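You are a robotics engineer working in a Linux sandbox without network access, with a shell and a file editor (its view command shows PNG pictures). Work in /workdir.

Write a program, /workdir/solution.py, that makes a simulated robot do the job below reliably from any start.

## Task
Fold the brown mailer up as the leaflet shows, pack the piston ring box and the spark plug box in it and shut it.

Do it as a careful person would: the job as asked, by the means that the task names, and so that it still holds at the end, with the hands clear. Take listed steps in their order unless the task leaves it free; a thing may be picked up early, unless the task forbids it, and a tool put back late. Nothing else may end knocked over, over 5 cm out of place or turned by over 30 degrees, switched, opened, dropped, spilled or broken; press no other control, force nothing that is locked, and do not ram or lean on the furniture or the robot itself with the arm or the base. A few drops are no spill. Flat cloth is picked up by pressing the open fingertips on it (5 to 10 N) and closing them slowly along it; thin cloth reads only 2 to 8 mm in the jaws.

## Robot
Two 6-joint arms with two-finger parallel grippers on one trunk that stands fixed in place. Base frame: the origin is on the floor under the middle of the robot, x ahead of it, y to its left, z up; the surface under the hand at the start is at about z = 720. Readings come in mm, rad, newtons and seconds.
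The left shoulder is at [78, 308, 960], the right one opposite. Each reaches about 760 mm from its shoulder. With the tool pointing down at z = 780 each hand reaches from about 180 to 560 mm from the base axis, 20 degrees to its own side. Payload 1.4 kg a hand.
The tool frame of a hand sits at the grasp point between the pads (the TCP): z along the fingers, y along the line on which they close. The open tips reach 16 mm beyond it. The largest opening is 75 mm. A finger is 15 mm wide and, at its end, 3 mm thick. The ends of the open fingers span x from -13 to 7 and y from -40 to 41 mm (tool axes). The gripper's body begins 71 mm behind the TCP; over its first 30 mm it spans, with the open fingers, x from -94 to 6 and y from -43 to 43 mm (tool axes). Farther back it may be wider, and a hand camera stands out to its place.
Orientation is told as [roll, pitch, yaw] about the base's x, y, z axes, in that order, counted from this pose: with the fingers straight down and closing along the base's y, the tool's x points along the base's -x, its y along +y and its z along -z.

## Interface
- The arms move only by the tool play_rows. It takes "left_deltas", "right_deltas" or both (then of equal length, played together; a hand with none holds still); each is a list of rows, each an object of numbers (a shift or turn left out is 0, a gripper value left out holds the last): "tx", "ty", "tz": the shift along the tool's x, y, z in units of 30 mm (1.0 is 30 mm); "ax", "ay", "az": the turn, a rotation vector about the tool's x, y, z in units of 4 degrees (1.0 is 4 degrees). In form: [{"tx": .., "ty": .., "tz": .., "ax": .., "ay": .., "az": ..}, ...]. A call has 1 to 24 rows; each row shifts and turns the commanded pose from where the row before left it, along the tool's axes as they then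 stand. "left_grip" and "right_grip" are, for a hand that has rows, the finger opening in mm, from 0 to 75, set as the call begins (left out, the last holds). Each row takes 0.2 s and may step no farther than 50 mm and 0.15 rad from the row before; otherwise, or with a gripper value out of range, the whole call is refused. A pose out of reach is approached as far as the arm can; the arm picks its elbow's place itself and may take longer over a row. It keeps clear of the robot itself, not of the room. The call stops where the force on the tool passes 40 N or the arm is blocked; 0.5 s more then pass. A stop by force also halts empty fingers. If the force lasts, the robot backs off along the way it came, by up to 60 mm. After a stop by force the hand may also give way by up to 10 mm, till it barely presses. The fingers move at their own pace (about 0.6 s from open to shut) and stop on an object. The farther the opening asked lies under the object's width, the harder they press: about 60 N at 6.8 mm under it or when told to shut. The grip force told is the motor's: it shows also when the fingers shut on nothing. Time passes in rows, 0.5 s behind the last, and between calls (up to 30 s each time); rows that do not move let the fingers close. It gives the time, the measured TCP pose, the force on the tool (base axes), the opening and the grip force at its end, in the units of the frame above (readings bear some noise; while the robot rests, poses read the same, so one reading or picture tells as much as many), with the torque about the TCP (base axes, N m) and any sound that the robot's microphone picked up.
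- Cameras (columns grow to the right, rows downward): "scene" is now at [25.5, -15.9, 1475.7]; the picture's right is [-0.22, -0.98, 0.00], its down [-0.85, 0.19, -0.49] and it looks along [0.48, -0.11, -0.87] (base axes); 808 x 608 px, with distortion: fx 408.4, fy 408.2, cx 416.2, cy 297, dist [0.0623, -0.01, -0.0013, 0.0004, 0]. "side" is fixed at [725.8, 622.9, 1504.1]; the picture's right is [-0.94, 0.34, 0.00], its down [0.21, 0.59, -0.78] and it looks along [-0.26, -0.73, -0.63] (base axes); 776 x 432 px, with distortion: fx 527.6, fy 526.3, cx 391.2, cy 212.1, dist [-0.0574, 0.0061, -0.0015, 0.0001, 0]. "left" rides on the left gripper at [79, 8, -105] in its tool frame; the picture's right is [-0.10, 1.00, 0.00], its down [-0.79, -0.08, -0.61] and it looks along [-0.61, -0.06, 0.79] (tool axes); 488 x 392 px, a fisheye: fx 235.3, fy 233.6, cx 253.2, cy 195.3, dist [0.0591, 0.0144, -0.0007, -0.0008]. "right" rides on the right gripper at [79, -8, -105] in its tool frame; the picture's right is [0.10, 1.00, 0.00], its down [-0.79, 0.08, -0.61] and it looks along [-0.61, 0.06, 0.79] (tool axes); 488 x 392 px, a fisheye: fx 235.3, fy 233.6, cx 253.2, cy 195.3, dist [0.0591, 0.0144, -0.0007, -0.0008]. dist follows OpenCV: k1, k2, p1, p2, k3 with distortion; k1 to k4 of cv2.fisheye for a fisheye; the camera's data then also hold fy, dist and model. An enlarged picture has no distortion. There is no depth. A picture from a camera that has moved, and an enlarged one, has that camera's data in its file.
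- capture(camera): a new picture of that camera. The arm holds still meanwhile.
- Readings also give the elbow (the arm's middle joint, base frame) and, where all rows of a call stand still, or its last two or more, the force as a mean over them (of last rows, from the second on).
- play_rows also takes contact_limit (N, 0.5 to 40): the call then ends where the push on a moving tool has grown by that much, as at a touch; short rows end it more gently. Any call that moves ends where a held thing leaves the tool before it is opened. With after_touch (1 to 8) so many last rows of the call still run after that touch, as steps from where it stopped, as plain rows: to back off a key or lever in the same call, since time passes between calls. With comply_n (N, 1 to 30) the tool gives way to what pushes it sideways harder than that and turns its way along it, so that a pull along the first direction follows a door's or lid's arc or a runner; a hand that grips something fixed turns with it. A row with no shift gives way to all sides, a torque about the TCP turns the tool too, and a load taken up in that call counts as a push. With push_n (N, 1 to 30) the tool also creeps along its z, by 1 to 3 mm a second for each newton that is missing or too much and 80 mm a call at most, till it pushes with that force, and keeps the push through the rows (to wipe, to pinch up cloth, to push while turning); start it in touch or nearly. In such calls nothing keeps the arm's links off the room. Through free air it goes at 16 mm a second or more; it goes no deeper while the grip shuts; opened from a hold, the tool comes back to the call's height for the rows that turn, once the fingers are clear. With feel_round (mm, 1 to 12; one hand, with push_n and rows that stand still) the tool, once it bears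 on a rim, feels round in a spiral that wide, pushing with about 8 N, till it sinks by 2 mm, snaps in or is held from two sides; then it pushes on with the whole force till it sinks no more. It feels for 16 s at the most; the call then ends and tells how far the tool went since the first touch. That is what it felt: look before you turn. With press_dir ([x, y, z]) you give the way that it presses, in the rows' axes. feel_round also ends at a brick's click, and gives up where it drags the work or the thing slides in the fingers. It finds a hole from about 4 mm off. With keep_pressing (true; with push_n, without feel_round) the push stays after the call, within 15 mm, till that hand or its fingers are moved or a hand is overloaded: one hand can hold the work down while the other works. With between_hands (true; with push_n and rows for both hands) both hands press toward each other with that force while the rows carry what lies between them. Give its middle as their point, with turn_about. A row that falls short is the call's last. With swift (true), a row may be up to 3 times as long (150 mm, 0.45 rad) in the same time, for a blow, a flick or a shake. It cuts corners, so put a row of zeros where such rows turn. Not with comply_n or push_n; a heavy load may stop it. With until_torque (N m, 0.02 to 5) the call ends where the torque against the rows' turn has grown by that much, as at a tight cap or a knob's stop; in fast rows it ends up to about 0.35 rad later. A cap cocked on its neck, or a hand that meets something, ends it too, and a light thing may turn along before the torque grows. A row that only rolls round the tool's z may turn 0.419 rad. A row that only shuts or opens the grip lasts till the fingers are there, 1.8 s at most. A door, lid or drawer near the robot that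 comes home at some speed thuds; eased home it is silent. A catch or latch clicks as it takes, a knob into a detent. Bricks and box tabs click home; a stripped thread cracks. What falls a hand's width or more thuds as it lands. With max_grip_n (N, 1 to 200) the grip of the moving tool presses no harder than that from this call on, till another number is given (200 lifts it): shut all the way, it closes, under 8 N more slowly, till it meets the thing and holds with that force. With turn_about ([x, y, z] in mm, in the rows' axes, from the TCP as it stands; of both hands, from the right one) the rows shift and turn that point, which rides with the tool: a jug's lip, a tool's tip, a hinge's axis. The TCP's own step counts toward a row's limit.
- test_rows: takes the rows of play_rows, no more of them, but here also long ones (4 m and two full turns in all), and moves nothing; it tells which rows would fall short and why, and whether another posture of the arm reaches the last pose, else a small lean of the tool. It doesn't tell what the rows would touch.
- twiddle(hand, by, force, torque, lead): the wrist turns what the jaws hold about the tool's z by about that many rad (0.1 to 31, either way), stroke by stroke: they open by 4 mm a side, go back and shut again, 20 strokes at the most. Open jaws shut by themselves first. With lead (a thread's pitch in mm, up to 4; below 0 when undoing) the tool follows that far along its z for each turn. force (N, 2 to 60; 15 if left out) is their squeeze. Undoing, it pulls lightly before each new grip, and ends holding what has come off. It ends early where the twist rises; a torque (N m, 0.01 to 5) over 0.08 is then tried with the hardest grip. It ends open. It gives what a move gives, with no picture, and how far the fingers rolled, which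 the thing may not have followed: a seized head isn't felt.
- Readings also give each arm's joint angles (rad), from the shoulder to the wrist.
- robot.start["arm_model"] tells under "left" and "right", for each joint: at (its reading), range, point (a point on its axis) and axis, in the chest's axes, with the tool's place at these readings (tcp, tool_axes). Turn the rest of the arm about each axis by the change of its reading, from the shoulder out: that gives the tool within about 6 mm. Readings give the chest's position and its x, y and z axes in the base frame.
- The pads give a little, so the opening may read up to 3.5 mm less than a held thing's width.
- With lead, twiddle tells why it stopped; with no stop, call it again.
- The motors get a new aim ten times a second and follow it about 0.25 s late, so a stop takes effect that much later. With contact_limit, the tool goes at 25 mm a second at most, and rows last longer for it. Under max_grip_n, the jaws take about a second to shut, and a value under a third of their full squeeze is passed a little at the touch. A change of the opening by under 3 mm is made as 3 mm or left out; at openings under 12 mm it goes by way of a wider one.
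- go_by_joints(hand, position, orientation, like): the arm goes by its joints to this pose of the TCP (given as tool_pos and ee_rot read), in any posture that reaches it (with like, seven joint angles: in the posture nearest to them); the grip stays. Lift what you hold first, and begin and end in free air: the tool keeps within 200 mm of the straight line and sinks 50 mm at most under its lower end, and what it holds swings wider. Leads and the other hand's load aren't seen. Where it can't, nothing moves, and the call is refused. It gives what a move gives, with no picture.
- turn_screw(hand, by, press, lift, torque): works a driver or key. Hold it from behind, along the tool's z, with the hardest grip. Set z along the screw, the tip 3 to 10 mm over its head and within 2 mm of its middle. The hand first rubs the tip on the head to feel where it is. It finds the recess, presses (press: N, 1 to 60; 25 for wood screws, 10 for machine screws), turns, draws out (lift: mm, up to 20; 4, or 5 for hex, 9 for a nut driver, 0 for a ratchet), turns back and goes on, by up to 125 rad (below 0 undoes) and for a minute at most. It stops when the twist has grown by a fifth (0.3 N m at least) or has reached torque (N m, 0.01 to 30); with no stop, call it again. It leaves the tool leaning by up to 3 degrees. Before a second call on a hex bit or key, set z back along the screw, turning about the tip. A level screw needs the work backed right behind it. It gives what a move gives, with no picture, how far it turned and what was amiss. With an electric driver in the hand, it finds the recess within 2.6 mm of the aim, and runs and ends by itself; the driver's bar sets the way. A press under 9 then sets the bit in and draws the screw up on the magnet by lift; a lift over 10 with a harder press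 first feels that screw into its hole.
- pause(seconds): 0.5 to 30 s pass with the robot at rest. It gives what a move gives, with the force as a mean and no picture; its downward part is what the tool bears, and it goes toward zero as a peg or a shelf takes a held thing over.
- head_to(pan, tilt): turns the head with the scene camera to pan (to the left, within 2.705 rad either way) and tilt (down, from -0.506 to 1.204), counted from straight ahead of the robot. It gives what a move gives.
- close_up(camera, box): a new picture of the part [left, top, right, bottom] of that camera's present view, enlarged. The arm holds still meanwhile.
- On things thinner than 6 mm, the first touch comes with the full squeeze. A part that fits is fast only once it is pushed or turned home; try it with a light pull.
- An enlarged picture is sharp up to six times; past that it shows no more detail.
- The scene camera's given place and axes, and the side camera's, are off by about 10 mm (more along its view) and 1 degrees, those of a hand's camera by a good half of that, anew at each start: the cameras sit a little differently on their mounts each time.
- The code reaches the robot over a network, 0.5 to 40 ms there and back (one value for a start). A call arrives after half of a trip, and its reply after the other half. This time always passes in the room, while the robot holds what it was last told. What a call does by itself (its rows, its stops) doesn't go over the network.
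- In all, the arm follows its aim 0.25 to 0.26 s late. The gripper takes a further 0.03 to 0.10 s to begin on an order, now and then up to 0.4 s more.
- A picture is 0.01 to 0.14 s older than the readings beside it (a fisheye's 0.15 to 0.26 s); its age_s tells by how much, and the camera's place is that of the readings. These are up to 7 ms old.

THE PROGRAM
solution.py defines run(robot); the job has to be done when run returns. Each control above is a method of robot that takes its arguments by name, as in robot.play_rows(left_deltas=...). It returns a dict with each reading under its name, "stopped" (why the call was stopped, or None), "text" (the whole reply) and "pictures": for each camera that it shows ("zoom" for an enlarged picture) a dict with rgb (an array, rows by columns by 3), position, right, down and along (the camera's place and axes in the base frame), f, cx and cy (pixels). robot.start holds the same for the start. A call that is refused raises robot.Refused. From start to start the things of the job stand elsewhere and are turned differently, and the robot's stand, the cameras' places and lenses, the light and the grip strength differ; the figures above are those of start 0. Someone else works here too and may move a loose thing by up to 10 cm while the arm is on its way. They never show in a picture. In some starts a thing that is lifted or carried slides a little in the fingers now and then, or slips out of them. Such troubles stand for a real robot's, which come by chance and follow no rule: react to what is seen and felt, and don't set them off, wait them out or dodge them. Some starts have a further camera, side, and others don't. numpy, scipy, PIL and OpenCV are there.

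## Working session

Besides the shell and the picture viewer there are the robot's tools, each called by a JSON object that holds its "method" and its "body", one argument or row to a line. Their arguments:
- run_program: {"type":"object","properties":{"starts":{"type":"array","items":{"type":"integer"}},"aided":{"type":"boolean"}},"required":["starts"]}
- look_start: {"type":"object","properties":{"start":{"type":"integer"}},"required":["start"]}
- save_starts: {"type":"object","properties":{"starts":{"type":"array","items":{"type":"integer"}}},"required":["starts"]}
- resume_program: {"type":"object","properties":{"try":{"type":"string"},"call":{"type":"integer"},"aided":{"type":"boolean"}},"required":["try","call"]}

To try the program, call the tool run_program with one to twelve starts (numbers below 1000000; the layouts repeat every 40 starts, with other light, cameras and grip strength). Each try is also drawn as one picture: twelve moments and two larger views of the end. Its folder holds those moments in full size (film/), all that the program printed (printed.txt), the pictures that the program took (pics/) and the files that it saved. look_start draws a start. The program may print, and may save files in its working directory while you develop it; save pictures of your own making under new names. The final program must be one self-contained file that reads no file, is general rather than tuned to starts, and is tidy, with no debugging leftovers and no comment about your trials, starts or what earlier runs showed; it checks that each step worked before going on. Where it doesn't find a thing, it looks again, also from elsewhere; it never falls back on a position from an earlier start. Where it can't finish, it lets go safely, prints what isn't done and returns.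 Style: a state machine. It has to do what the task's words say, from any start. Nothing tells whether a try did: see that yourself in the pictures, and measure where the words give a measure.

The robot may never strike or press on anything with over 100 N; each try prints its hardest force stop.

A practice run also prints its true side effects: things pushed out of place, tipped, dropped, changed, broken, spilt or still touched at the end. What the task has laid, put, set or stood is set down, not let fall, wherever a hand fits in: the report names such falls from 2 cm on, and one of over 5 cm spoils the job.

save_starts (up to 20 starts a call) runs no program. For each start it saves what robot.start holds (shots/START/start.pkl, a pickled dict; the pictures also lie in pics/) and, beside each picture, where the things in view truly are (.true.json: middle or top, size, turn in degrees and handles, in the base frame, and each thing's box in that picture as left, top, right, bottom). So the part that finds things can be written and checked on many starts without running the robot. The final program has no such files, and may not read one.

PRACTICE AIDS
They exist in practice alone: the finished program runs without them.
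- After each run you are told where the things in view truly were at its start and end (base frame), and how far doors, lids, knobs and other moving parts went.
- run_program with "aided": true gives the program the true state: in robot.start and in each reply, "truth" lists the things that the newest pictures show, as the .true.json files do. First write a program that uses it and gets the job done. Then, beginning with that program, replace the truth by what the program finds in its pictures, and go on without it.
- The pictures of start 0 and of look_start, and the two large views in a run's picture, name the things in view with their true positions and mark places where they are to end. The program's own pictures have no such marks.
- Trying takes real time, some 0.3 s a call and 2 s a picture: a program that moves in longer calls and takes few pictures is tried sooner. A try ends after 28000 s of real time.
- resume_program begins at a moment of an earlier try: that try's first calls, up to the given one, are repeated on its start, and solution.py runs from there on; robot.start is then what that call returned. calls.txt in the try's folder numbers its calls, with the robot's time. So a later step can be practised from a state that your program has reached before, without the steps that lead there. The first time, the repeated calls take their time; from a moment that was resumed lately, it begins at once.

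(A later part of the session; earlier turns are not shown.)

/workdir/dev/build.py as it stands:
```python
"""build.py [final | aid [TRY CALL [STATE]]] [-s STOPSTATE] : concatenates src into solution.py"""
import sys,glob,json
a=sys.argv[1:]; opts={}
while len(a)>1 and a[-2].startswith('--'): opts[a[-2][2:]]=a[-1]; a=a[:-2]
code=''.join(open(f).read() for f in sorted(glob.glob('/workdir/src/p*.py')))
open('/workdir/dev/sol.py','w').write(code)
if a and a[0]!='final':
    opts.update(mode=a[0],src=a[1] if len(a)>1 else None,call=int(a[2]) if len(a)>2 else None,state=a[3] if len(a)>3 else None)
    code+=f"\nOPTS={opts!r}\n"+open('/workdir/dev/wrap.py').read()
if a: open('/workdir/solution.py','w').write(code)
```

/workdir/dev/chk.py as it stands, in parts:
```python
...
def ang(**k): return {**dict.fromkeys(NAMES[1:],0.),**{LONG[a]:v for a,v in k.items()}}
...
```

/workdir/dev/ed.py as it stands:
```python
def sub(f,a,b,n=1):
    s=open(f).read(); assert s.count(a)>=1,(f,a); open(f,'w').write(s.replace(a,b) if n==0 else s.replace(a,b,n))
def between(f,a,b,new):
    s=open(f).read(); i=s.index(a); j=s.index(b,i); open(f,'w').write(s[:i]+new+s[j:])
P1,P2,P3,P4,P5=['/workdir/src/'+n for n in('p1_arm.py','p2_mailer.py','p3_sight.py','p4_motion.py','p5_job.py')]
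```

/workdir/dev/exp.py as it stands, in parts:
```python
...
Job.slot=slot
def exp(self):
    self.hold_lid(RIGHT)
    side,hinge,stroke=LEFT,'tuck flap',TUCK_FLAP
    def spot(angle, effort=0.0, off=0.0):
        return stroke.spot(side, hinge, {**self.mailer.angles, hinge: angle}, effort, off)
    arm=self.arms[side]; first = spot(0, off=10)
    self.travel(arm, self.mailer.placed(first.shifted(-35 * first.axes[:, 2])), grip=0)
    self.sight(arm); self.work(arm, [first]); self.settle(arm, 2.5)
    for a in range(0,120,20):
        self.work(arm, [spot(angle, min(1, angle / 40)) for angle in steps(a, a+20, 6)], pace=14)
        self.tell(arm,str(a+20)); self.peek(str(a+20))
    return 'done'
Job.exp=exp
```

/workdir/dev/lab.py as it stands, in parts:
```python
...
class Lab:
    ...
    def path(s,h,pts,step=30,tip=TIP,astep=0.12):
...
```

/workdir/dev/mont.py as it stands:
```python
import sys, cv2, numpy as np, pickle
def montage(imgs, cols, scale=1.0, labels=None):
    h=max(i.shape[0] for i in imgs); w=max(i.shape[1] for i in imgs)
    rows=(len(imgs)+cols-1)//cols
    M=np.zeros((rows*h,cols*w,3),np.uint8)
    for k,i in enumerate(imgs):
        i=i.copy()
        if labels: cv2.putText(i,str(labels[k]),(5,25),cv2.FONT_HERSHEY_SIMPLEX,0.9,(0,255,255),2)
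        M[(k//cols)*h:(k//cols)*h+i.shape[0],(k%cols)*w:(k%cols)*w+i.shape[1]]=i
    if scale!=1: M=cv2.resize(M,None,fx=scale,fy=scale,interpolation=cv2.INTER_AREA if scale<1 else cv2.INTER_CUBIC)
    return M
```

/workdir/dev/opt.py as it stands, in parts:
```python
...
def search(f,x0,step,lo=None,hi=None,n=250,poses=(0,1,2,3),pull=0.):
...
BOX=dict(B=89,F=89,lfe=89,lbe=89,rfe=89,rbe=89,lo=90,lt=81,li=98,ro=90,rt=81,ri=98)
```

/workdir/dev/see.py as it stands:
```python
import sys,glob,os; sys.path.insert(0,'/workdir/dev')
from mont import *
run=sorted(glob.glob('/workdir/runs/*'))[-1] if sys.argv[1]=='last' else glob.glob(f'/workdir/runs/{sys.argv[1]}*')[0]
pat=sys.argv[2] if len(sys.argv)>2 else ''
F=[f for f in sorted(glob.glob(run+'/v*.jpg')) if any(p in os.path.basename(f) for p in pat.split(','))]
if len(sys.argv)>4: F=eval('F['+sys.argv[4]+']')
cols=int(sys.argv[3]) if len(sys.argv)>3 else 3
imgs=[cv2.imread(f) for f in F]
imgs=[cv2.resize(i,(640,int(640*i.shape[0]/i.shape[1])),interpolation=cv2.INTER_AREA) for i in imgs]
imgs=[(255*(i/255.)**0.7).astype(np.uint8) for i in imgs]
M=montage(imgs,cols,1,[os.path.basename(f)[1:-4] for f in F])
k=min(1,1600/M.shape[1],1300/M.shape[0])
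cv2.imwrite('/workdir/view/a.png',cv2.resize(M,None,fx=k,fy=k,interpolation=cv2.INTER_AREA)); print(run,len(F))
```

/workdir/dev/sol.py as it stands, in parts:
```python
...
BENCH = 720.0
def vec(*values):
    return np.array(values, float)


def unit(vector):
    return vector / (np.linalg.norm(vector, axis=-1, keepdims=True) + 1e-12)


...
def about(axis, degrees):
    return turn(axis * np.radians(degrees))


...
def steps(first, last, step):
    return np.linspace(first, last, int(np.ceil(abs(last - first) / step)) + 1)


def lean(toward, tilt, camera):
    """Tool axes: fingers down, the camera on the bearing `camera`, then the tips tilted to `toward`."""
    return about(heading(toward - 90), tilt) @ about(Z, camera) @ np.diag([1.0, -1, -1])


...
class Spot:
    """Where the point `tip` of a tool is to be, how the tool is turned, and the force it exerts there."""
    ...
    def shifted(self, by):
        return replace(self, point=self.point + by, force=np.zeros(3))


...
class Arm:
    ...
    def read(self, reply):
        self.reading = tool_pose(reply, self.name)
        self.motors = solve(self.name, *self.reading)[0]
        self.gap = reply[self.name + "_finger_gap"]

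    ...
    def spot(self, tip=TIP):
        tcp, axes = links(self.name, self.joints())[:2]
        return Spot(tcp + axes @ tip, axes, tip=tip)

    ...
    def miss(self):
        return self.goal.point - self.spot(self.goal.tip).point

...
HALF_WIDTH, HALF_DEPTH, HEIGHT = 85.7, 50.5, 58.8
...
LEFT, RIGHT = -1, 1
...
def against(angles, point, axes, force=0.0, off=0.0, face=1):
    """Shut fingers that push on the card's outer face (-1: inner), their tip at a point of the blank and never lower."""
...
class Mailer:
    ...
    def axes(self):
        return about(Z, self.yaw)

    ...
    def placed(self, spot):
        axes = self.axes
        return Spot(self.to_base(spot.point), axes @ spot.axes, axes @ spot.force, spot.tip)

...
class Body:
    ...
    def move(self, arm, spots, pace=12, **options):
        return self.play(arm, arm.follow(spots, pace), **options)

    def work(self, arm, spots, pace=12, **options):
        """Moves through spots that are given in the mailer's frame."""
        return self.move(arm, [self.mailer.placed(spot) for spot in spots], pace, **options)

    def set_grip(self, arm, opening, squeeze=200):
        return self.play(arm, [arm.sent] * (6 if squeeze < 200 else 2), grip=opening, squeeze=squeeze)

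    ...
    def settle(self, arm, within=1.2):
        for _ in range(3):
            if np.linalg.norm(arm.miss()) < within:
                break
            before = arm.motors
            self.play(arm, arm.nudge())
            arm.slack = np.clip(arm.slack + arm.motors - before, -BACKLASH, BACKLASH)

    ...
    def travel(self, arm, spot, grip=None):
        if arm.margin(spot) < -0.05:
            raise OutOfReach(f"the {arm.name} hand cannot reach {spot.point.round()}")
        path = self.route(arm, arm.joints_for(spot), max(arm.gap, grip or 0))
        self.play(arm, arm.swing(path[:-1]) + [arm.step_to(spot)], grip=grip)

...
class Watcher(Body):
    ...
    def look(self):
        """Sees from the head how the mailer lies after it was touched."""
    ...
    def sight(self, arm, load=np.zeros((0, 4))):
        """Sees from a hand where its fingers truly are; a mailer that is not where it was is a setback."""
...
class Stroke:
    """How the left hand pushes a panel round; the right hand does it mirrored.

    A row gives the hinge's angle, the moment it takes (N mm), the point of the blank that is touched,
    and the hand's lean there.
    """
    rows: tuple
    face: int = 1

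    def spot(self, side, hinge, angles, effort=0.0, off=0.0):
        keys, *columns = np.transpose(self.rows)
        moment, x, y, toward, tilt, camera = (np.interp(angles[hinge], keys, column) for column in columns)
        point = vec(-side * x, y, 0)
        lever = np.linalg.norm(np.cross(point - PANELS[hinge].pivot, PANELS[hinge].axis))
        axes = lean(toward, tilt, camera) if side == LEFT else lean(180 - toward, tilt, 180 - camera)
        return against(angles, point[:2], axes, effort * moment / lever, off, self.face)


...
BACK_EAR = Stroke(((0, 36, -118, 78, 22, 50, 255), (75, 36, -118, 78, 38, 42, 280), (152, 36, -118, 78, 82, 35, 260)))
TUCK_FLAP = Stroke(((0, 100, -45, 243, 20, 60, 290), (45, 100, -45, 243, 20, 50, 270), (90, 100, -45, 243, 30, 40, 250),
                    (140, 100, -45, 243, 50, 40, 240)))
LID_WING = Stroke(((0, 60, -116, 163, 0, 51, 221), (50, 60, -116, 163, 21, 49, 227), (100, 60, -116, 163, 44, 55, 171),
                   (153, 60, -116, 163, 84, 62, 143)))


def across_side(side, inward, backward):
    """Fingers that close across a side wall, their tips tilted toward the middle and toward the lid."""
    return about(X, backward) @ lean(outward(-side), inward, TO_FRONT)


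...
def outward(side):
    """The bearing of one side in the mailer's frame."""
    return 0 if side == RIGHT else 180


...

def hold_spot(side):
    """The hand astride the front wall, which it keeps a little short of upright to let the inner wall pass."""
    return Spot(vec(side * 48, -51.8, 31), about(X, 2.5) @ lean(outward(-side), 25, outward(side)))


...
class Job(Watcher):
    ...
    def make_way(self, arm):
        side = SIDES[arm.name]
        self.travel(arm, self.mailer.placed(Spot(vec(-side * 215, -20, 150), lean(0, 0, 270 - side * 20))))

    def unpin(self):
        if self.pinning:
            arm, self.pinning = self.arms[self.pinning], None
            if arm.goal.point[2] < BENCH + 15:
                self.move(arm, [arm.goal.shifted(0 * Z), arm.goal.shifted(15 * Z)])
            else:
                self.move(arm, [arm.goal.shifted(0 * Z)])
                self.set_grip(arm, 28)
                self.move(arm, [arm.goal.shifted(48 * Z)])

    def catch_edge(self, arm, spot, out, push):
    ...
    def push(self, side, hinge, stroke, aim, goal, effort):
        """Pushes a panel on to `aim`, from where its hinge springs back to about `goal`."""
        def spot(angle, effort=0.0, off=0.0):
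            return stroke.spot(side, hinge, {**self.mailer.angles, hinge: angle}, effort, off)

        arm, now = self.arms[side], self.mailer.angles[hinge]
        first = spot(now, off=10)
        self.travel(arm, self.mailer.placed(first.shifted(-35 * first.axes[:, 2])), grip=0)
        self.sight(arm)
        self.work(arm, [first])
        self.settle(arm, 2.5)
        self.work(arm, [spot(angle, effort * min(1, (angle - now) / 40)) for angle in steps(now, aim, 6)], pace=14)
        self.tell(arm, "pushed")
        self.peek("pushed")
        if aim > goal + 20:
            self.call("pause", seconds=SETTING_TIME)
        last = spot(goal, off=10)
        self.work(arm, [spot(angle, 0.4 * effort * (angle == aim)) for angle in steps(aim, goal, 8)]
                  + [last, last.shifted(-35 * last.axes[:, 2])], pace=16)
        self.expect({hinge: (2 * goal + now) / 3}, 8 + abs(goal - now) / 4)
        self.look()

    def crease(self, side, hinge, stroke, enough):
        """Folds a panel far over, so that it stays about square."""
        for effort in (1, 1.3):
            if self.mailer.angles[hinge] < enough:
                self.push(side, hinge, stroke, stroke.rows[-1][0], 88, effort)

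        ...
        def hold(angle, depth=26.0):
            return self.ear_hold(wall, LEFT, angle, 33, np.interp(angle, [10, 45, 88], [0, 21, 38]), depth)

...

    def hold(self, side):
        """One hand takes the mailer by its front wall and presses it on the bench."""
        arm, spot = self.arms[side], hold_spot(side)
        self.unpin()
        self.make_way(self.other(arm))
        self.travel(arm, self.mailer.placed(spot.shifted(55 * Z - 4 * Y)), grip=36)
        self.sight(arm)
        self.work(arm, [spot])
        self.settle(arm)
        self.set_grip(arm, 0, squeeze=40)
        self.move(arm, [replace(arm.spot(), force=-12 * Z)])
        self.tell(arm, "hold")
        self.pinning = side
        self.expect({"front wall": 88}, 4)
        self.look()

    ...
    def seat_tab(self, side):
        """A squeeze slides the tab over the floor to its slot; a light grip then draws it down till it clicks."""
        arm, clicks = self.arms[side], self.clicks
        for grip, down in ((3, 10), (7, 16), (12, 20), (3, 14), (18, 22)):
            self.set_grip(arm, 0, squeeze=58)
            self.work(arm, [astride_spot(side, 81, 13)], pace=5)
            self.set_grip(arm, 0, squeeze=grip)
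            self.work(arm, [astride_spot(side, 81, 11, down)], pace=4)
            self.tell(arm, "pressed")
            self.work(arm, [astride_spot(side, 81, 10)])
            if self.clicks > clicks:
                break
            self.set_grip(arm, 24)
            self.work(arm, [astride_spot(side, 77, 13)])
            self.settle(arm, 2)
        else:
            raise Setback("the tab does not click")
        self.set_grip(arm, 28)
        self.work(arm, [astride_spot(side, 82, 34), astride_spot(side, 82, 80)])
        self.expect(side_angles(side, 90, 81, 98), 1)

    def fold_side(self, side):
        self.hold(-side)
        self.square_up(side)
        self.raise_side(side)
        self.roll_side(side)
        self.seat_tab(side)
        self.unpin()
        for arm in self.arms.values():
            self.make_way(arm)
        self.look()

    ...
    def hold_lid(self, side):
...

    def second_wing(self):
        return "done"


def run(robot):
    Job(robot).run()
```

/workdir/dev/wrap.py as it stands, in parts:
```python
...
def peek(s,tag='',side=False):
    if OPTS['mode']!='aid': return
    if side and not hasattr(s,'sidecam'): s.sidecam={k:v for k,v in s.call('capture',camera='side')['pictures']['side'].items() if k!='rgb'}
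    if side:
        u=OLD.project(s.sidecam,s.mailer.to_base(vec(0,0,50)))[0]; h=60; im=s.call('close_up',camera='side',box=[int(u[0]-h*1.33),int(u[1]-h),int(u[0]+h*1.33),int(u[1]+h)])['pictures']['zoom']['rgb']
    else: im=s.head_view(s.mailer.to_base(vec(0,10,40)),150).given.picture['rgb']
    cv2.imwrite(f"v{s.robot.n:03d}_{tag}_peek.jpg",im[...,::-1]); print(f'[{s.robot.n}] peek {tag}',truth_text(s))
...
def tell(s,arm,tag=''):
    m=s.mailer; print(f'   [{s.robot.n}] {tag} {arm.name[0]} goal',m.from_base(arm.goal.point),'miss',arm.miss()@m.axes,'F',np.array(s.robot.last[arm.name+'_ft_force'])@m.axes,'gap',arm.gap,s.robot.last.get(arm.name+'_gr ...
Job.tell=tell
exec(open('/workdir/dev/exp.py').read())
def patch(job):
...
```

```bash
cd /workdir; cat > /tmp/a.py <<'E'
import sys; sys.path.insert(0,'/workdir/dev')
from opt import *
keys=(0,50,100,153)
SIDEW={'left outer wall':0,'left inner wall':0,'left wall top':0,'left front ear':0,'left back ear':0}
def g(x,kind):
    st=Stroke(tuple((k,60,-116,163,*x[3*i:3*i+3]) for i,k in enumerate(keys)))
    if kind=='F': hold,touch=Spot(vec(x[12],-51.8,x[13]),lean(0,x[14],180)),{'front wall':0}
    if kind=='S': hold,touch=Spot(vec(-81,x[12],x[13]),across_side(LEFT,0,x[14])),SIDEW
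    out=[]
    for a in (0,50,100,128,153):
        A=ang(**BOX,tf=82,lw=89,rw=a); s=st.spot(RIGHT,'right lid wing',A,1)
        out.append((A,[(RIGHT,s,0,{'right lid wing':0}),(LEFT,hold,3 if kind=='F' else 11,touch)]))
    return out
base=[0,51,221,21,49,227,44,55,171,84,62,143]
kind=sys.argv[1]
search(lambda x:g(x,kind),base+({'F':[-50,40,45],'S':[-25,45,45]}[kind]),[5,4,8]*4+[3,3,5],lo=[-30,0,100]*4+[-65,30,0],hi=[120,64,330]*4+[0,46,62],n=330,pull=.1)
E
for k in F S; do OMP_NUM_THREADS=1 python3 /tmp/a.py $k & done; wait
```

```text
[18, 53, 231, 48, 32, 213, 47, 61, 192, 59, 64, 137, -19, 46, 44] ['18:#0 L p0 F 6', '20:#0 L p0 tf 7', '23:#3 p1 arms', '28:#4 R p1 reach6 0.23', '30:#3 R p1 reachr 0.25', '34:#0 L p0 lw 11']
[42, 64, 176, 30, 49, 208, 40, 52, 167, 54, 63, 136, -38, 46, 52] ['22:#0 L p0 tf 7', '23:#0 L p0 li 8', '23:#0 L p0 lt 8', '28:#4 R p1 reach6 0.23', '29:#0 L p0 lw 10', '31:#4 R p0 tf 10']
```

```bash
cd /workdir; python3 - <<'E'
import sys; sys.path.insert(0,'dev')
from ed import *
sub(P5,'''    and the hand's lean there.
    """
    rows: tuple
    face: int = 1
''','''    and the hand's lean there. `give` is how far the hinge itself yields along Y, in mm for each newton.
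    """
    rows: tuple
    face: int = 1
    give: float = 0.0
''')
sub(P5,'''        return against(angles, point[:2], axes, effort * moment / lever, off, self.face)
''','''        spot = against(angles, point[:2], axes, effort * moment / lever, off, self.face)
        return replace(spot, point=spot.point + self.give * spot.force * Y)
''')
between(P5,'TUCK_FLAP = Stroke','LID_WING = Stroke','''TUCK_FLAP = Stroke(((0, 230, -15, 250, 4, 60, 267), (25, 230, -15, 250, 5, 52, 268), (45, 150, -15, 250, 5, 45, 269),
                    (90, 135, -15, 249, 22, 32, 249), (140, 135, -15, 248, 50, 30, 241)), give=2.2)
''')
sub(P5,'''def hold_spot(side):
    """The hand astride the front wall, which it keeps a little short of upright to let the inner wall pass."""
    return Spot(vec(side * 48, -51.8, 31), about(X, 2.5) @ lean(outward(-side), 25, outward(side)))
''','''def hold_spot(side, x=48, z=31, slant=25):
    """The hand astride the front wall, which it keeps a little short of upright to let the inner wall pass."""
    return Spot(vec(side * x, -51.8, z), about(X, 2.5) @ lean(outward(-side), slant, outward(side)))
''')
sub(P5,'''    def hold(self, side):
        """One hand takes the mailer by its front wall and presses it on the bench."""
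        arm, spot = self.arms[side], hold_spot(side)
''','''    def hold(self, side, spot):
        """One hand takes the mailer by its front wall and presses it on the bench."""
        arm = self.arms[side]
''')
sub(P5,'self.hold(-side)','self.hold(-side, hold_spot(-side))')
sub(P5,'''                self.set_grip(arm, 28)
                self.move(arm, [arm.goal.shifted(48 * Z)])
''','''                self.set_grip(arm, 24)
                self.move(arm, [arm.goal.shifted(48 * Z if arm.goal.point[2] < BENCH + HEIGHT else -80 * arm.goal.axes[:, 2])])
''')
sub(P5,'''    def second_wing(self):
        return "done"
''','''    def second_wing(self):
        self.hold(LEFT, hold_spot(LEFT, 38, 44, 50))
        self.crease(RIGHT, "right lid wing", LAST_WING, 86)
        self.unpin()
        for arm in self.arms.values():
            self.make_way(arm)
        self.look()
        return "shut"

    def shut(self):
        return "done"
''')
sub(P5,'''                   (153, 60, -116, 163, 84, 62, 143)))
''','''                   (153, 60, -116, 163, 84, 62, 143)))
LAST_WING = Stroke(((0, 60, -116, 163, 10, 55, 215), (50, 60, -116, 163, 25, 49, 212), (100, 60, -116, 163, 40, 52, 167),
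                    (153, 60, -116, 163, 58, 63, 137)), give=6)
''')
E
python3 dev/build.py aid 067_start5 391; OMP_NUM_THREADS=1 python3 dev/dry.py
```

```text
== tuck_flap
== first_wing
== second_wing
== shut
dry ok 33 calls 1.2 s
```

{"method": "resume_program", "body": {
  "try": "067_start5",
  "call": 391,
  "aided": true
}}

```text
start 5: the program ran to its end; ended at 964 s after 74 calls; force stops 0; side effects: none; picture: runs/069_start5/film.png
truly, at the start (base frame, mm): brown mailer middle [341.0, -71.0, 721.0], turned -121.0 degrees; piston ring box middle [530.0, 145.0, 728.0], turned -90.0 degrees; brown mailer inside top [344.0, -73.0, 723.0], turned -121.0 degrees; spark plug box middle [362.0, 154.0, 730.0], turned 167.0 degrees; brown mailer right back ear middle [353.0, -201.0, 721.0], turned to 0.0 degrees (shut 90.0, open 0.0); brown mailer right lid wing middle [426.0, -236.0, 721.0], turned to 0.0 degrees (shut 90.0, open 0.0); brown mailer back wall middle [409.0, -113.0, 721.0], turned to -0.0 degrees (shut 90.0, open 0.0); brown mailer lid middle [476.0, -154.0, 721.0], turned to -0.0 degrees (shut 90.0, open 0.0); brown mailer right outer wall middle [280.0, -170.0, 721.0], turned to -0.0 degrees (shut 90.0, open 0.0); brown mailer right wall top middle [263.0, -198.0, 721.0], turned to -0.0 degrees (shut 90.0, open 0.0); brown mailer right inner wall middle [247.0, -225.0, 721.0], turned to -0.0 degrees (shut 90.0, open 0.0); brown mailer tuck flap middle [540.0, -193.0, 721.0], turned to -0.0 degrees (shut 90.0, open 0.0); lapping stick middle [350.0, -370.0, 729.0], turned -127.0 degrees; brown mailer left inner wall middle [435.0, 83.0, 721.0], turned to -0.0 degrees (shut 90.0, open 0.0); brown mailer left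 lid wing middle [526.0, -72.0, 721.0], turned to 0.0 degrees (shut 90.0, open 0.0); brown mailer left back ear middle [462.0, -23.0, 721.0], turned to 0.0 degrees (shut 90.0, open 0.0)
truly, at the end (base frame, mm): brown mailer middle [395.0, 32.0, 721.0], turned -96.0 degrees; piston ring box middle [401.0, 57.0, 731.0], turned -11.0 degrees; brown mailer inside top [399.0, 31.0, 723.0], turned -96.0 degrees; spark plug box middle [397.0, 2.0, 733.0], turned 170.0 degrees; brown mailer right lid wing middle [419.0, -43.0, 830.0], turned to 97.7 degrees (shut 90.0, open 0.0); brown mailer left lid wing middle [434.0, 102.0, 830.0], turned to 91.7 degrees (shut 90.0, open 0.0); brown mailer right wall top middle [386.0, -50.0, 781.0], turned to 81.4 degrees (shut 90.0, open 0.0); brown mailer left wall top middle [403.0, 114.0, 781.0], turned to 80.9 degrees (shut 90.0, open 0.0); brown mailer right outer wall middle [386.0, -54.0, 751.0], turned to 89.6 degrees (shut 90.0, open 0.0); brown mailer left outer wall middle [404.0, 117.0, 751.0], turned to 89.6 degrees (shut 90.0, open 0.0); brown mailer right front ear middle [358.0, -47.0, 750.0], turned to 89.4 degrees (shut 90.0, open 0.0); brown mailer right inner wall middle [387.0, -47.0, 753.0], turned to 97.9 degrees (shut 90.0, open 0.0); brown mailer left front ear middle [374.0, 117.0, 750.0], turned to 89.4 degrees (shut 90.0, open 0.0); brown mailer left inner wall middle [403.0, 110.0, 753.0], turned to 98.3 degrees (shut 90.0, open 0.0); brown mailer right back ear middle [415.0, -53.0, 750.0], turned to 89.4 degrees (shut 90.0, open 0.0); brown mailer tuck flap middle [423.0, 29.0, 880.0], turned to 87.3 degrees (shut 90.0, open 0.0)
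truly, parts that move: brown mailer right back ear turns from 90 (shut) to 0 (open) degrees: 0 at the start, 0 to 89.4 on the way, 89.4 at the end; brown mailer right lid wing turns from 90 (shut) to 0 (open) degrees: 0 at the start, -0.7 to 163.4 on the way, 97.7 at the end; brown mailer back wall turns from 90 (shut) to 0 (open) degrees: -0 at the start, -0 to 90.7 on the way, 89.3 at the end; brown mailer lid turns from 90 (shut) to 0 (open) degrees: -0 at the start, -4 to 2.9 on the way, -1.1 at the end; brown mailer right outer wall turns from 90 (shut) to 0 (open) degrees: -0 at the start, -0 to 89.6 on the way, 89.6 at the end; brown mailer right wall top turns from 90 (shut) to 0 (open) degrees: -0 at the start, -0 to 81.4 on the way, 81.4 at the end; brown mailer right inner wall turns from 90 (shut) to 0 (open) degrees: -0 at the start, -0 to 97.9 on the way, 97.9 at the end; brown mailer tuck flap turns from 90 (shut) to 0 (open) degrees: -0 at the start, -0 to 147.9 on the way, 87.3 at the end
goal [ 61.4  52.3 104.6] miss [-0.3 -1.5 -0.8] F [ 1.3 -0.7  5.7] gap 2.4 42.0
   [403] pushed l goal [-15.   29.3 129.9] miss [  2.1 -27.8 -14.3] F [-3.  -1.1  2.6] gap 0.0 35.4
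[404] peek pushed box 398,28,1 -93 t0 | pisto [-26.2   2.6  11. ] -4 | spark [27.8  5.5 13. ] -3 | B=90 tf=38 lbe=89 lt=81 rfe=89 rbe=89 ro=90 rt=81 ri=98 rw=3
[407] LOOK 0.44 box 390,32,1 -93 t0 | pisto [-26.1   1.6  11. ] -4 | spark [27.8  5.5 13. ] -2 | F=89 B=91 tf=20[59] lt=81 rfe=89 rbe=89[81] ro=90 rt=81 ri=98 rw=3
[407] LOOK 0.76 box 390,32,1 -93 t0 | pisto [-26.1   1.6  11. ] -4 | spark [27.8  5.5 13. ] -2 | F=89 B=91 tf=20 lt=81 rfe=89[100] rbe=89[81] ro=90 rt=81 ri=98 rw=3
   [411] pushed l goal [-15.   28.8 129.8] miss [4.6 1.6 4.4] F [ 0.  -4.8  0.9] gap 0.0 35.3
[412] peek pushed box 392,33,3 -94 t3 | pisto [-26.3   3.2  14. ] -4 | spark [27.7  5.9 15. ] -3 | B=90 lid=3 tf=148
[415] LOOK 0.79 box 394,34,3 -95 t3 | pisto [-25.3   2.8  13. ] -4 | spark [28.6  5.5 15. ] -3 | F=90[91] B=90 lid=3 tf=88 lbe=89 lt=81 rfe=89[100] ro=90 rt=81 ri=98
== [415] first_wing
   [422] pushed l goal [-38.8  29.9 114.1] miss [1.4 0.  0. ] F [-2.1 -1.7  1.3] gap 0.0 35.6
[423] peek pushed box 393,33,1 -95 t0 | pisto [-26.2   1.7  11. ] -4 | spark [27.6  5.4 13. ] -2 | tf=88 lw=154
[426] LOOK 0.74 box 394,33,1 -95 t0 | pisto [-26.2   1.7  11. ] -4 | spark [27.6  5.4 13. ] -2 | B=90 tf=88 lo=90 lt=81 lw=92 rfe=89[100] rbe=89[81] ro=90 rt=81[88] ri=98
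== [426] second_wing
   [438] hold l goal [-37.  -52.   43.6] miss [ 0.4 -3.3 -2.3] F [ 0.2 -0.7 14.3] gap 2.7 51.5
[439] LOOK 0.71 box 396,32,2 -95 t2 | pisto [-25.4   3.8  13. ] -6 | spark [28.7  4.5 15. ] -4 | F=89[86] B=90[91] tf=88 lw=92
   [445] pushed r goal [ 38.9  34.1 113.5] miss [-1.5  1.8  1.1] F [ 1.6 -0.7  1.7] gap 0.0 35.9
[446] peek pushed box 395,32,1 -96 t0 | pisto [-25.6   4.3  11. ] -5 | spark [29.6  5.1 13. ] -3 | F=87 lid=-4 tf=87 rw=153
[449] LOOK 0.71 box 395,32,1 -96 t1 | pisto [-25.5   3.4  12. ] -5 | spark [29.6  5.1 14. ] -3 | F=88[86] B=89 lw=92 rw=91[83]
   [455] pushed r goal [ 38.9  39.4 114.3] miss [ 0.8  0.5 -1.7] F [ 1.3 -0.9  2.6] gap 0.0 35.7
[456] peek pushed box 395,32,1 -96 t0 | pisto [-25.6   4.3  11. ] -5 | spark [29.6  5.1 13. ] -4 | F=88 lid=-4 tf=87 rw=163
[459] LOOK 0.70 box 395,32,1 -96 t1 | pisto [-25.6   4.3  12. ] -5 | spark [29.6  5.1 14. ] -4 | F=88[87] B=89 lw=92 rw=98
[465] LOOK 0.74 box 395,32,0 -96 t0 | pisto [-25.5   3.4  11. ] -5 | spark [29.6  5.1 13. ] -4 | lw=92 rw=98
== [465] shut
```

```bash
cd /workdir; python3 - <<'E'
import sys; sys.path.insert(0,'dev')
from ed import *
s=open('dev/exp.py').read(); i=s.index('def exp(self)')
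open('dev/exp.py','w').write(s[:i]+'''def exp(self):
    self.hold_lid(RIGHT)
    side,hinge,stroke=LEFT,'tuck flap',TUCK_FLAP
    def spot(angle, effort=0.0, off=0.0):
        return stroke.spot(side, hinge, {**self.mailer.angles, hinge: angle}, effort, off)
    arm=self.arms[side]; first = spot(0, off=10)
    self.travel(arm, self.mailer.placed(first.shifted(-35 * first.axes[:, 2])), grip=0)
    self.sight(arm); self.work(arm, [first]); self.settle(arm, 2.5)
    for a in range(0,90,15):
        self.work(arm, [spot(angle, min(1, angle / 40)) for angle in steps(a, a+15, 6)], pace=14)
        self.tell(arm,str(a+15)); self.tell(self.arms[RIGHT]); self.peek(str(a+15),side=True)
    return 'done'
Job.exp=exp
''')
E
python3 dev/build.py aid 067_start5 391 exp; OMP_NUM_THREADS=1 python3 dev/dry.py
```

```text
== exp
dry ok 13 calls 0.3 s
```

{"method": "resume_program", "body": {
  "try": "067_start5",
  "call": 391,
  "aided": true
}}

```text
start 5: the program ran to its end; ended at 796 s after 23 calls; force stops 0; side effects: spares mailer lid is still touched; spares mailer flap is still touched; spares mailer right dust is still touched; picture: runs/070_start5/film.png
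truly, at the start (base frame, mm): brown mailer middle [341.0, -71.0, 721.0], turned -121.0 degrees; piston ring box middle [530.0, 145.0, 728.0], turned -90.0 degrees; brown mailer inside top [344.0, -73.0, 723.0], turned -121.0 degrees; spark plug box middle [362.0, 154.0, 730.0], turned 167.0 degrees; brown mailer right back ear middle [353.0, -201.0, 721.0], turned to 0.0 degrees (shut 90.0, open 0.0); brown mailer right lid wing middle [426.0, -236.0, 721.0], turned to 0.0 degrees (shut 90.0, open 0.0); brown mailer back wall middle [409.0, -113.0, 721.0], turned to -0.0 degrees (shut 90.0, open 0.0); brown mailer lid middle [476.0, -154.0, 721.0], turned to -0.0 degrees (shut 90.0, open 0.0); brown mailer right outer wall middle [280.0, -170.0, 721.0], turned to -0.0 degrees (shut 90.0, open 0.0); brown mailer right wall top middle [263.0, -198.0, 721.0], turned to -0.0 degrees (shut 90.0, open 0.0); brown mailer right inner wall middle [247.0, -225.0, 721.0], turned to -0.0 degrees (shut 90.0, open 0.0); brown mailer tuck flap middle [540.0, -193.0, 721.0], turned to -0.0 degrees (shut 90.0, open 0.0); lapping stick middle [350.0, -370.0, 729.0], turned -127.0 degrees; brown mailer left inner wall middle [435.0, 83.0, 721.0], turned to -0.0 degrees (shut 90.0, open 0.0); brown mailer left lid wing middle [526.0, -72.0, 721.0], turned to 0.0 degrees (shut 90.0, open 0.0); brown mailer left back ear middle [462.0, -23.0, 721.0], turned to 0.0 degrees (shut 90.0, open 0.0)
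truly, at the end (base frame, mm): brown mailer middle [398.0, 28.0, 721.0], turned -93.0 degrees; piston ring box middle [403.0, 54.0, 731.0], turned -8.0 degrees; brown mailer inside top [402.0, 28.0, 723.0], turned -93.0 degrees; spark plug box middle [402.0, 0.0, 733.0], turned 174.0 degrees; brown mailer right lid wing middle [441.0, -70.0, 829.0], turned to 3.2 degrees (shut 90.0, open 0.0); brown mailer tuck flap middle [435.0, 26.0, 902.0], turned to 23.8 degrees (shut 90.0, open 0.0); brown mailer right wall top middle [394.0, -55.0, 781.0], turned to 81.3 degrees (shut 90.0, open 0.0); brown mailer lid middle [447.0, 25.0, 829.0], turned to 0.9 degrees (shut 90.0, open 0.0); brown mailer right back ear middle [422.0, -56.0, 749.0], turned to 89.4 degrees (shut 90.0, open 0.0); brown mailer right inner wall middle [394.0, -51.0, 753.0], turned to 97.9 degrees (shut 90.0, open 0.0); brown mailer right outer wall middle [394.0, -58.0, 751.0], turned to 89.6 degrees (shut 90.0, open 0.0); brown mailer left lid wing middle [453.0, 121.0, 830.0], turned to -1.3 degrees (shut 90.0, open 0.0); brown mailer back wall middle [448.0, 25.0, 751.0], turned to 90.4 degrees (shut 90.0, open 0.0); brown mailer right front ear middle [365.0, -53.0, 750.0], turned to 89.4 degrees (shut 90.0, open 0.0); brown mailer left wall top middle [403.0, 111.0, 781.0], turned to 80.9 degrees (shut 90.0, open 0.0); brown mailer front wall middle [348.0, 31.0, 751.0], turned to 89.4 degrees (shut 90.0, open 0.0)
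truly, parts that move: brown mailer right back ear turns from 90 (shut) to 0 (open) degrees: 0 at the start, 0 to 89.4 on the way, 89.4 at the end; brown mailer right lid wing turns from 90 (shut) to 0 (open) degrees: 0 at the start, -0.7 to 3.2 on the way, 3.2 at the end; brown mailer back wall turns from 90 (shut) to 0 (open) degrees: -0 at the start, -0 to 90.4 on the way, 90.4 at the end; brown mailer lid turns from 90 (shut) to 0 (open) degrees: -0 at the start, -0 to 1.1 on the way, 0.9 at the end; brown mailer right outer wall turns from 90 (shut) to 0 (open) degrees: -0 at the start, -0 to 89.6 on the way, 89.6 at the end; brown mailer right wall top turns from 90 (shut) to 0 (open) degrees: -0 at the start, -0 to 81.3 on the way, 81.3 at the end; brown mailer right inner wall turns from 90 (shut) to 0 (open) degrees: -0 at the start, -0 to 97.9 on the way, 97.9 at the end; brown mailer tuck flap turns from 90 (shut) to 0 (open) degrees: -0 at the start, -0 to 24.9 on the way, 23.8 at the end
== [391] exp
   [398] hold r goal [ 60.8  53.9 105.4] miss [-0.3 -1.  -0.4] F [ 0.8 -0.6  7.1] gap 2.4 41.9
   [402] 15 l goal [-15.   48.4 201.4] miss [ 4.4 -4.4  5.8] F [-1.   6.3 -0.7] gap 0.0 35.6
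   [402]  r goal [ 60.5  53.8 105.4] miss [ 0.4  0.3 -0.5] F [ 1.1 -1.   8.2] gap 2.4 42.4
[404] peek 15 box 400,28,0 -94 t0 | pisto [-26.4   4.2  11. ] -5 | spark [27.7  5.9 13. ] -3 | F=89 B=90 tf=9 lt=81 rfe=89 rbe=89 ro=90 rt=81 ri=98
   [405] 30 l goal [-15.   34.4 199.4] miss [ 4.9 -8.5  4.1] F [-0.5  6.8  1.6] gap 0.0 35.4
   [405]  r goal [ 60.5  53.8 105.4] miss [ 0.5  1.8 -0.6] F [ 3.4 -2.6  7.4] gap 2.5 43.0
[406] peek 30 box 398,28,0 -93 t0 | pisto [-26.2   3.6  11. ] -5 | spark [27.8  5.5 13. ] -3 | F=89 B=90 tf=15 lt=81 rfe=89 rbe=89 ro=90 rt=81 ri=98 rw=3
   [407] 45 l goal [-15.   25.2 194.2] miss [ 4.9 -9.9  2.4] F [-0.7  6.   1. ] gap 0.0 35.4
   [407]  r goal [ 60.5  53.8 105.4] miss [ 0.5  1.9 -0.6] F [ 2.1 -1.8  6.2] gap 2.5 42.9
[408] peek 45 box 398,28,0 -93 t0 | pisto [-26.2   3.6  11. ] -5 | spark [27.8  5.5 13. ] -3 | F=89 B=90 tf=24 lt=81 rfe=89 rbe=89 ro=90 rt=81 ri=98 rw=3
   [409] 60 l goal [-15.   18.3 186.1] miss [  6.5 -19.2   1. ] F [-0.8  6.7  2.5] gap 0.0 35.3
   [409]  r goal [ 60.5  53.8 105.4] miss [ 0.5  2.  -0.6] F [ 3.1 -1.7  7.7] gap 2.5 43.2
[410] peek 60 box 398,28,0 -93 t0 | pisto [-26.2   3.6  11. ] -5 | spark [27.8  5.5 13. ] -3 | F=89 B=90 tf=25 lt=81 rfe=89 rbe=89 ro=90 rt=81 ri=98 rw=3
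   [411] 75 l goal [-15.   14.  175.8] miss [  6.1 -24.4  -6.6] F [-0.8  5.7  4.2] gap 0.0 35.6
   [411]  r goal [ 60.5  53.8 105.4] miss [ 0.5  2.  -0.6] F [ 2.8 -1.7  6.4] gap 2.5 42.8
[412] peek 75 box 398,28,0 -93 t0 | pisto [-26.2   3.6  11. ] -5 | spark [27.8  5.5 13. ] -3 | F=89 B=90 tf=24 lt=81 rfe=89 rbe=89 ro=90 rt=81 ri=98 rw=3
   [413] 90 l goal [-15.   12.8 164. ] miss [  4.2 -29.5 -11.8] F [-0.   2.7  2.6] gap 0.0 35.1
   [413]  r goal [ 60.5  53.8 105.4] miss [ 0.5  2.  -0.6] F [ 2.5 -1.1  7.8] gap 2.5 42.6
[414] peek 90 box 398,28,0 -93 t0 | pisto [-26.2   3.6  11. ] -5 | spark [27.8  5.5 13. ] -3 | F=89 B=90 tf=24 lt=81 rfe=89 rbe=89 ro=90 rt=81 ri=98 rw=3
```

```bash
cd /workdir; python3 dev/see.py last peek 3
```

```text
/workdir/runs/070_start5 6
```

View /workdir/view/a.png

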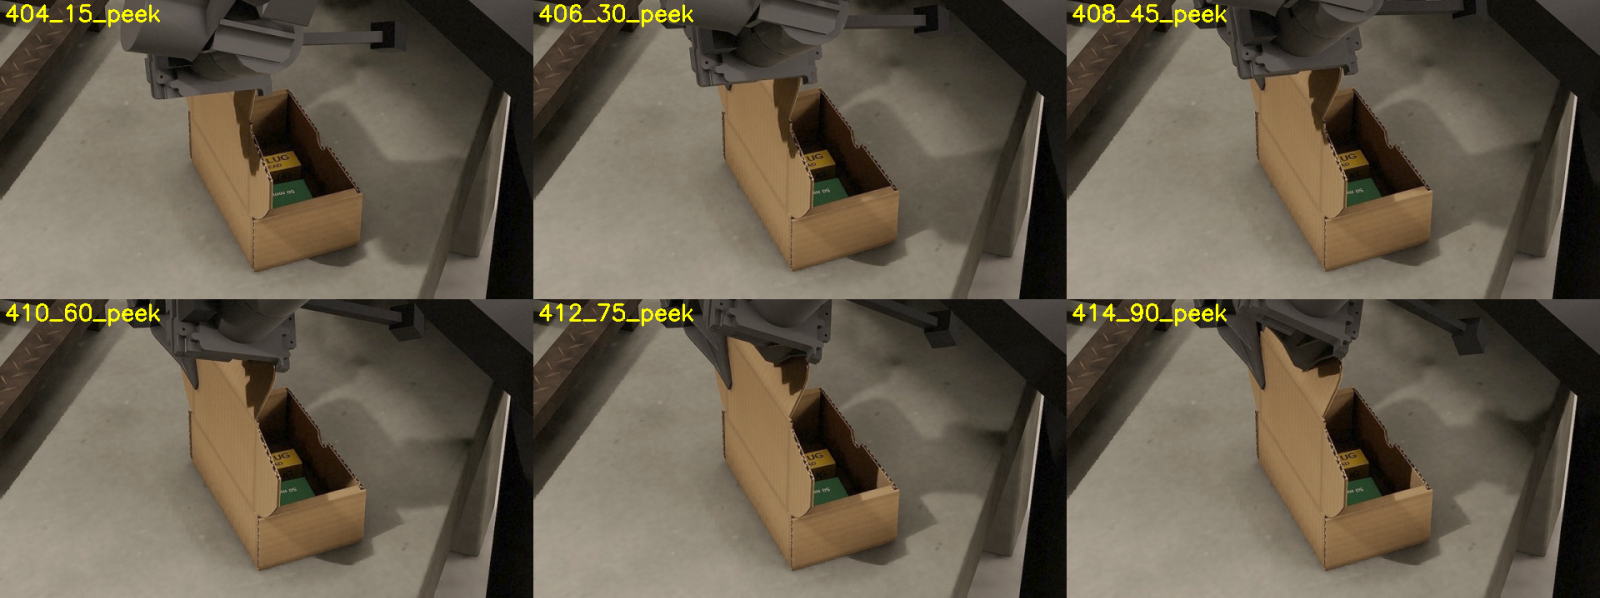

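```bash
cd /workdir; python3 - <<'E'
import sys; sys.path.insert(0,'dev')
from ed import *
sub(P5,'''    and the hand's lean there. `give` is how far the hinge itself yields along Y, in mm for each newton.
    """
    rows: tuple
    face: int = 1
    give: float = 0.0
''','''    and the hand's lean there. `give` is how far the hinge itself yields along Y, in mm for each newton;
    `gain` is by which share the push grows for each mm that the hand lags.
    """
    rows: tuple
    face: int = 1
    give: float = 0.0
    gain: float = 0.0
''')
between(P5,'TUCK_FLAP = Stroke','LID_WING = Stroke','''TUCK_FLAP = Stroke(((0, 320, -15, 250, 4, 60, 267), (25, 290, -15, 250, 5, 52, 268), (45, 195, -15, 250, 5, 45, 269),
                    (90, 160, -15, 249, 22, 32, 249), (138, 140, -15, 248, 50, 30, 241)), give=2.0, gain=0.04)
''')
sub(P5,'give=6)','give=3)')
sub(P5,'''        self.work(arm, [spot(angle, effort * min(1, (angle - now) / 40)) for angle in steps(now, aim, 6)], pace=14)
''','''        angles = steps(now, aim, 6)
        for piece in np.array_split(angles, max(1, len(angles) // 2 * (stroke.gain > 0))):
            self.work(arm, [spot(angle, effort * min(1, (angle - now) / 40)) for angle in piece], pace=14)
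            if stroke.gain: self.tell(arm, f"{piece[-1]:.0f} {effort:.2f}")
            effort = np.clip(effort + stroke.gain * arm.miss() @ unit(arm.goal.force), effort / 1.5, 2.2)
''')
E
python3 dev/build.py aid 067_start5 391 --stop first_wing; OMP_NUM_THREADS=1 python3 dev/dry.py
```

```text
== tuck_flap
dry ok 20 calls 0.3 s
```

{"method": "resume_program", "body": {
  "try": "067_start5",
  "call": 391,
  "aided": true
}}

```text
start 5: the program ran to its end; ended at 850 s after 45 calls; force stops 0; side effects: spares mailer lid is still touched; spares mailer right dust is still touched; picture: runs/071_start5/film.png
truly, at the start (base frame, mm): brown mailer middle [341.0, -71.0, 721.0], turned -121.0 degrees; piston ring box middle [530.0, 145.0, 728.0], turned -90.0 degrees; brown mailer inside top [344.0, -73.0, 723.0], turned -121.0 degrees; spark plug box middle [362.0, 154.0, 730.0], turned 167.0 degrees; brown mailer right back ear middle [353.0, -201.0, 721.0], turned to 0.0 degrees (shut 90.0, open 0.0); brown mailer right lid wing middle [426.0, -236.0, 721.0], turned to 0.0 degrees (shut 90.0, open 0.0); brown mailer back wall middle [409.0, -113.0, 721.0], turned to -0.0 degrees (shut 90.0, open 0.0); brown mailer lid middle [476.0, -154.0, 721.0], turned to -0.0 degrees (shut 90.0, open 0.0); brown mailer right outer wall middle [280.0, -170.0, 721.0], turned to -0.0 degrees (shut 90.0, open 0.0); brown mailer right wall top middle [263.0, -198.0, 721.0], turned to -0.0 degrees (shut 90.0, open 0.0); brown mailer right inner wall middle [247.0, -225.0, 721.0], turned to -0.0 degrees (shut 90.0, open 0.0); brown mailer tuck flap middle [540.0, -193.0, 721.0], turned to -0.0 degrees (shut 90.0, open 0.0); lapping stick middle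 [350.0, -370.0, 729.0], turned -127.0 degrees; brown mailer left inner wall middle [435.0, 83.0, 721.0], turned to -0.0 degrees (shut 90.0, open 0.0); brown mailer left lid wing middle [526.0, -72.0, 721.0], turned to 0.0 degrees (shut 90.0, open 0.0); brown mailer left back ear middle [462.0, -23.0, 721.0], turned to 0.0 degrees (shut 90.0, open 0.0)
truly, at the end (base frame, mm): brown mailer middle [390.0, 32.0, 723.0], turned -95.0 degrees; piston ring box middle [395.0, 58.0, 732.0], turned -9.0 degrees; brown mailer inside top [394.0, 31.0, 724.0], turned -95.0 degrees; spark plug box middle [393.0, 4.0, 734.0], turned 172.0 degrees; brown mailer right lid wing middle [434.0, -68.0, 830.0], turned to 0.4 degrees (shut 90.0, open 0.0); brown mailer right wall top middle [384.0, -51.0, 782.0], turned to 81.3 degrees (shut 90.0, open 0.0); brown mailer tuck flap middle [417.0, 29.0, 882.0], turned to 81.8 degrees (shut 90.0, open 0.0); brown mailer lid middle [442.0, 27.0, 829.0], turned to 0.8 degrees (shut 90.0, open 0.0); brown mailer right inner wall middle [384.0, -47.0, 754.0], turned to 97.9 degrees (shut 90.0, open 0.0); brown mailer right outer wall middle [383.0, -54.0, 752.0], turned to 89.6 degrees (shut 90.0, open 0.0); brown mailer back wall middle [441.0, 27.0, 751.0], turned to 89.9 degrees (shut 90.0, open 0.0); brown mailer right front ear middle [355.0, -48.0, 752.0], turned to 89.4 degrees (shut 90.0, open 0.0); brown mailer left lid wing middle [451.0, 123.0, 830.0], turned to -1.3 degrees (shut 90.0, open 0.0); brown mailer front wall middle [340.0, 36.0, 753.0], turned to 89.5 degrees (shut 90.0, open 0.0); brown mailer left wall top middle [399.0, 114.0, 782.0], turned to 80.9 degrees (shut 90.0, open 0.0); brown mailer left inner wall middle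 [398.0, 110.0, 754.0], turned to 98.3 degrees (shut 90.0, open 0.0)
truly, parts that move: brown mailer right back ear turns from 90 (shut) to 0 (open) degrees: 0 at the start, 0 to 89.4 on the way, 89.4 at the end; brown mailer right lid wing turns from 90 (shut) to 0 (open) degrees: 0 at the start, -0.7 to 3.8 on the way, 0.4 at the end; brown mailer back wall turns from 90 (shut) to 0 (open) degrees: -0 at the start, -0 to 90.8 on the way, 89.9 at the end; brown mailer lid turns from 90 (shut) to 0 (open) degrees: -0 at the start, -1 to 1.3 on the way, 0.8 at the end; brown mailer right outer wall turns from 90 (shut) to 0 (open) degrees: -0 at the start, -0 to 89.6 on the way, 89.6 at the end; brown mailer right wall top turns from 90 (shut) to 0 (open) degrees: -0 at the start, -0 to 81.3 on the way, 81.3 at the end; brown mailer right inner wall turns from 90 (shut) to 0 (open) degrees: -0 at the start, -0 to 97.9 on the way, 97.9 at the end; brown mailer tuck flap turns from 90 (shut) to 0 (open) degrees: -0 at the start, -0 to 136.9 on the way, 81.8 at the end
1.8 172.7] miss [  5.4 -21.1  -2.2] F [-0.   5.2  2.7] gap 0.0 35.5
   [411] 91 1.52 l goal [-15.   11.8 163.4] miss [  7.1 -29.7  -4. ] F [-0.4  5.6  3.9] gap 0.0 35.6
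   [412] 102 1.70 l goal [-15.   14.6 153.9] miss [  7.4 -31.3  -7. ] F [0.6 4.9 3.8] gap 0.0 35.3
   [413] 114 1.75 l goal [-15.   19.3 144.7] miss [  7.5 -29.3 -10. ] F [0.2 3.  4.7] gap 0.0 35.3
   [414] 126 1.67 l goal [-15.   25.  136.9] miss [  6.4 -30.6 -10.6] F [-0.2  1.5  5.6] gap 0.0 35.7
   [415] 138 1.33 l goal [-15.   29.4 130.9] miss [  6.6 -27.4  -9.4] F [-2.1 -1.5  2.3] gap 0.0 35.6
   [415] pushed l goal [-15.   29.4 130.9] miss [  6.6 -27.4  -9.4] F [-2.1 -1.5  2.3] gap 0.0 35.6
[416] peek pushed box 393,27,1 -93 t0 | pisto [-26.2   3.6  11. ] -4 | spark [27.7  6.5 13. ] -3 | B=91 tf=39 lbe=89 lt=81 rfe=89 rbe=89 ro=90 rt=81 ri=98 rw=4
[419] LOOK 0.37 box 387,30,1 -93 t0 | pisto [-26.2   2.6  11. ] -4 | spark [27.8  5.5 13. ] -2 | F=89 B=91 tf=21[59] lt=81 rfe=89 rbe=89[81] ro=90 rt=81 ri=98 rw=4
[419] LOOK 0.75 box 387,30,1 -93 t0 | pisto [-26.2   2.6  11. ] -4 | spark [27.8  5.5 13. ] -2 | F=89 B=91 tf=21 lt=81 rfe=89[100] rbe=89[81] ro=90 rt=81 ri=98 rw=4
   [423] 33 1.30 l goal [-15.   32.2 198.6] miss [ 2.5 -1.4  1.7] F [-0.1  2.6  0. ] gap 0.0 34.9
   [424] 44 1.31 l goal [-15.   22.6 194.2] miss [ 3.1 -2.1  2.8] F [0.3 5.  1.4] gap 0.0 35.6
   [425] 56 1.30 l goal [-15.   15.1 188.1] miss [2.3 4.6 6.4] F [0.3 3.4 2.7] gap 0.0 35.4
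   [426] 68 0.98 l goal [-15.   12.1 180.6] miss [2.  5.6 5.3] F [0.2 3.9 3.1] gap 0.0 35.1
   [427] 79 0.70 l goal [-15.   10.5 172. ] miss [2.2 5.4 2.1] F [1.  1.8 2.4] gap 0.0 35.3
   [428] 91 0.57 l goal [-15.    9.8 162.6] miss [1.1 6.2 1.2] F [0.2 2.7 2.5] gap 0.0 35.4
   [429] 103 0.52 l goal [-15.   10.9 153.3] miss [1.7 6.6 1.8] F [-0.6  0.7  2.2] gap 0.0 35.3
   [430] 115 0.50 l goal [-15.   13.9 144.3] miss [2.2 6.6 1.3] F [1.1 1.5 2.2] gap 0.0 35.4
   [431] 126 0.56 l goal [-15.   18.6 136.6] miss [1.3 5.8 0.6] F [-0.2 -2.4  3.7] gap 0.0 35.7
   [432] 138 0.67 l goal [-15.   24.2 130.7] miss [3.3 6.4 3.3] F [-1.3 -2.4  1.5] gap 0.0 35.3
   [432] pushed l goal [-15.   24.2 130.7] miss [3.3 6.4 3.3] F [-1.3 -2.4  1.5] gap 0.0 35.3
[433] peek pushed box 389,31,2 -94 t1 | pisto [-26.3   3.2  12. ] -5 | spark [27.7  5.9 14. ] -3 | F=90 B=90 tf=137
[436] LOOK 0.78 box 390,32,2 -95 t1 | pisto [-26.3   2.7  12. ] -4 | spark [27.6  5.4 14. ] -3 | F=90 B=90 tf=82 lbe=89 lt=81 rfe=89[101] ro=90 rt=81 ri=98
== [436] stop before first_wing
```

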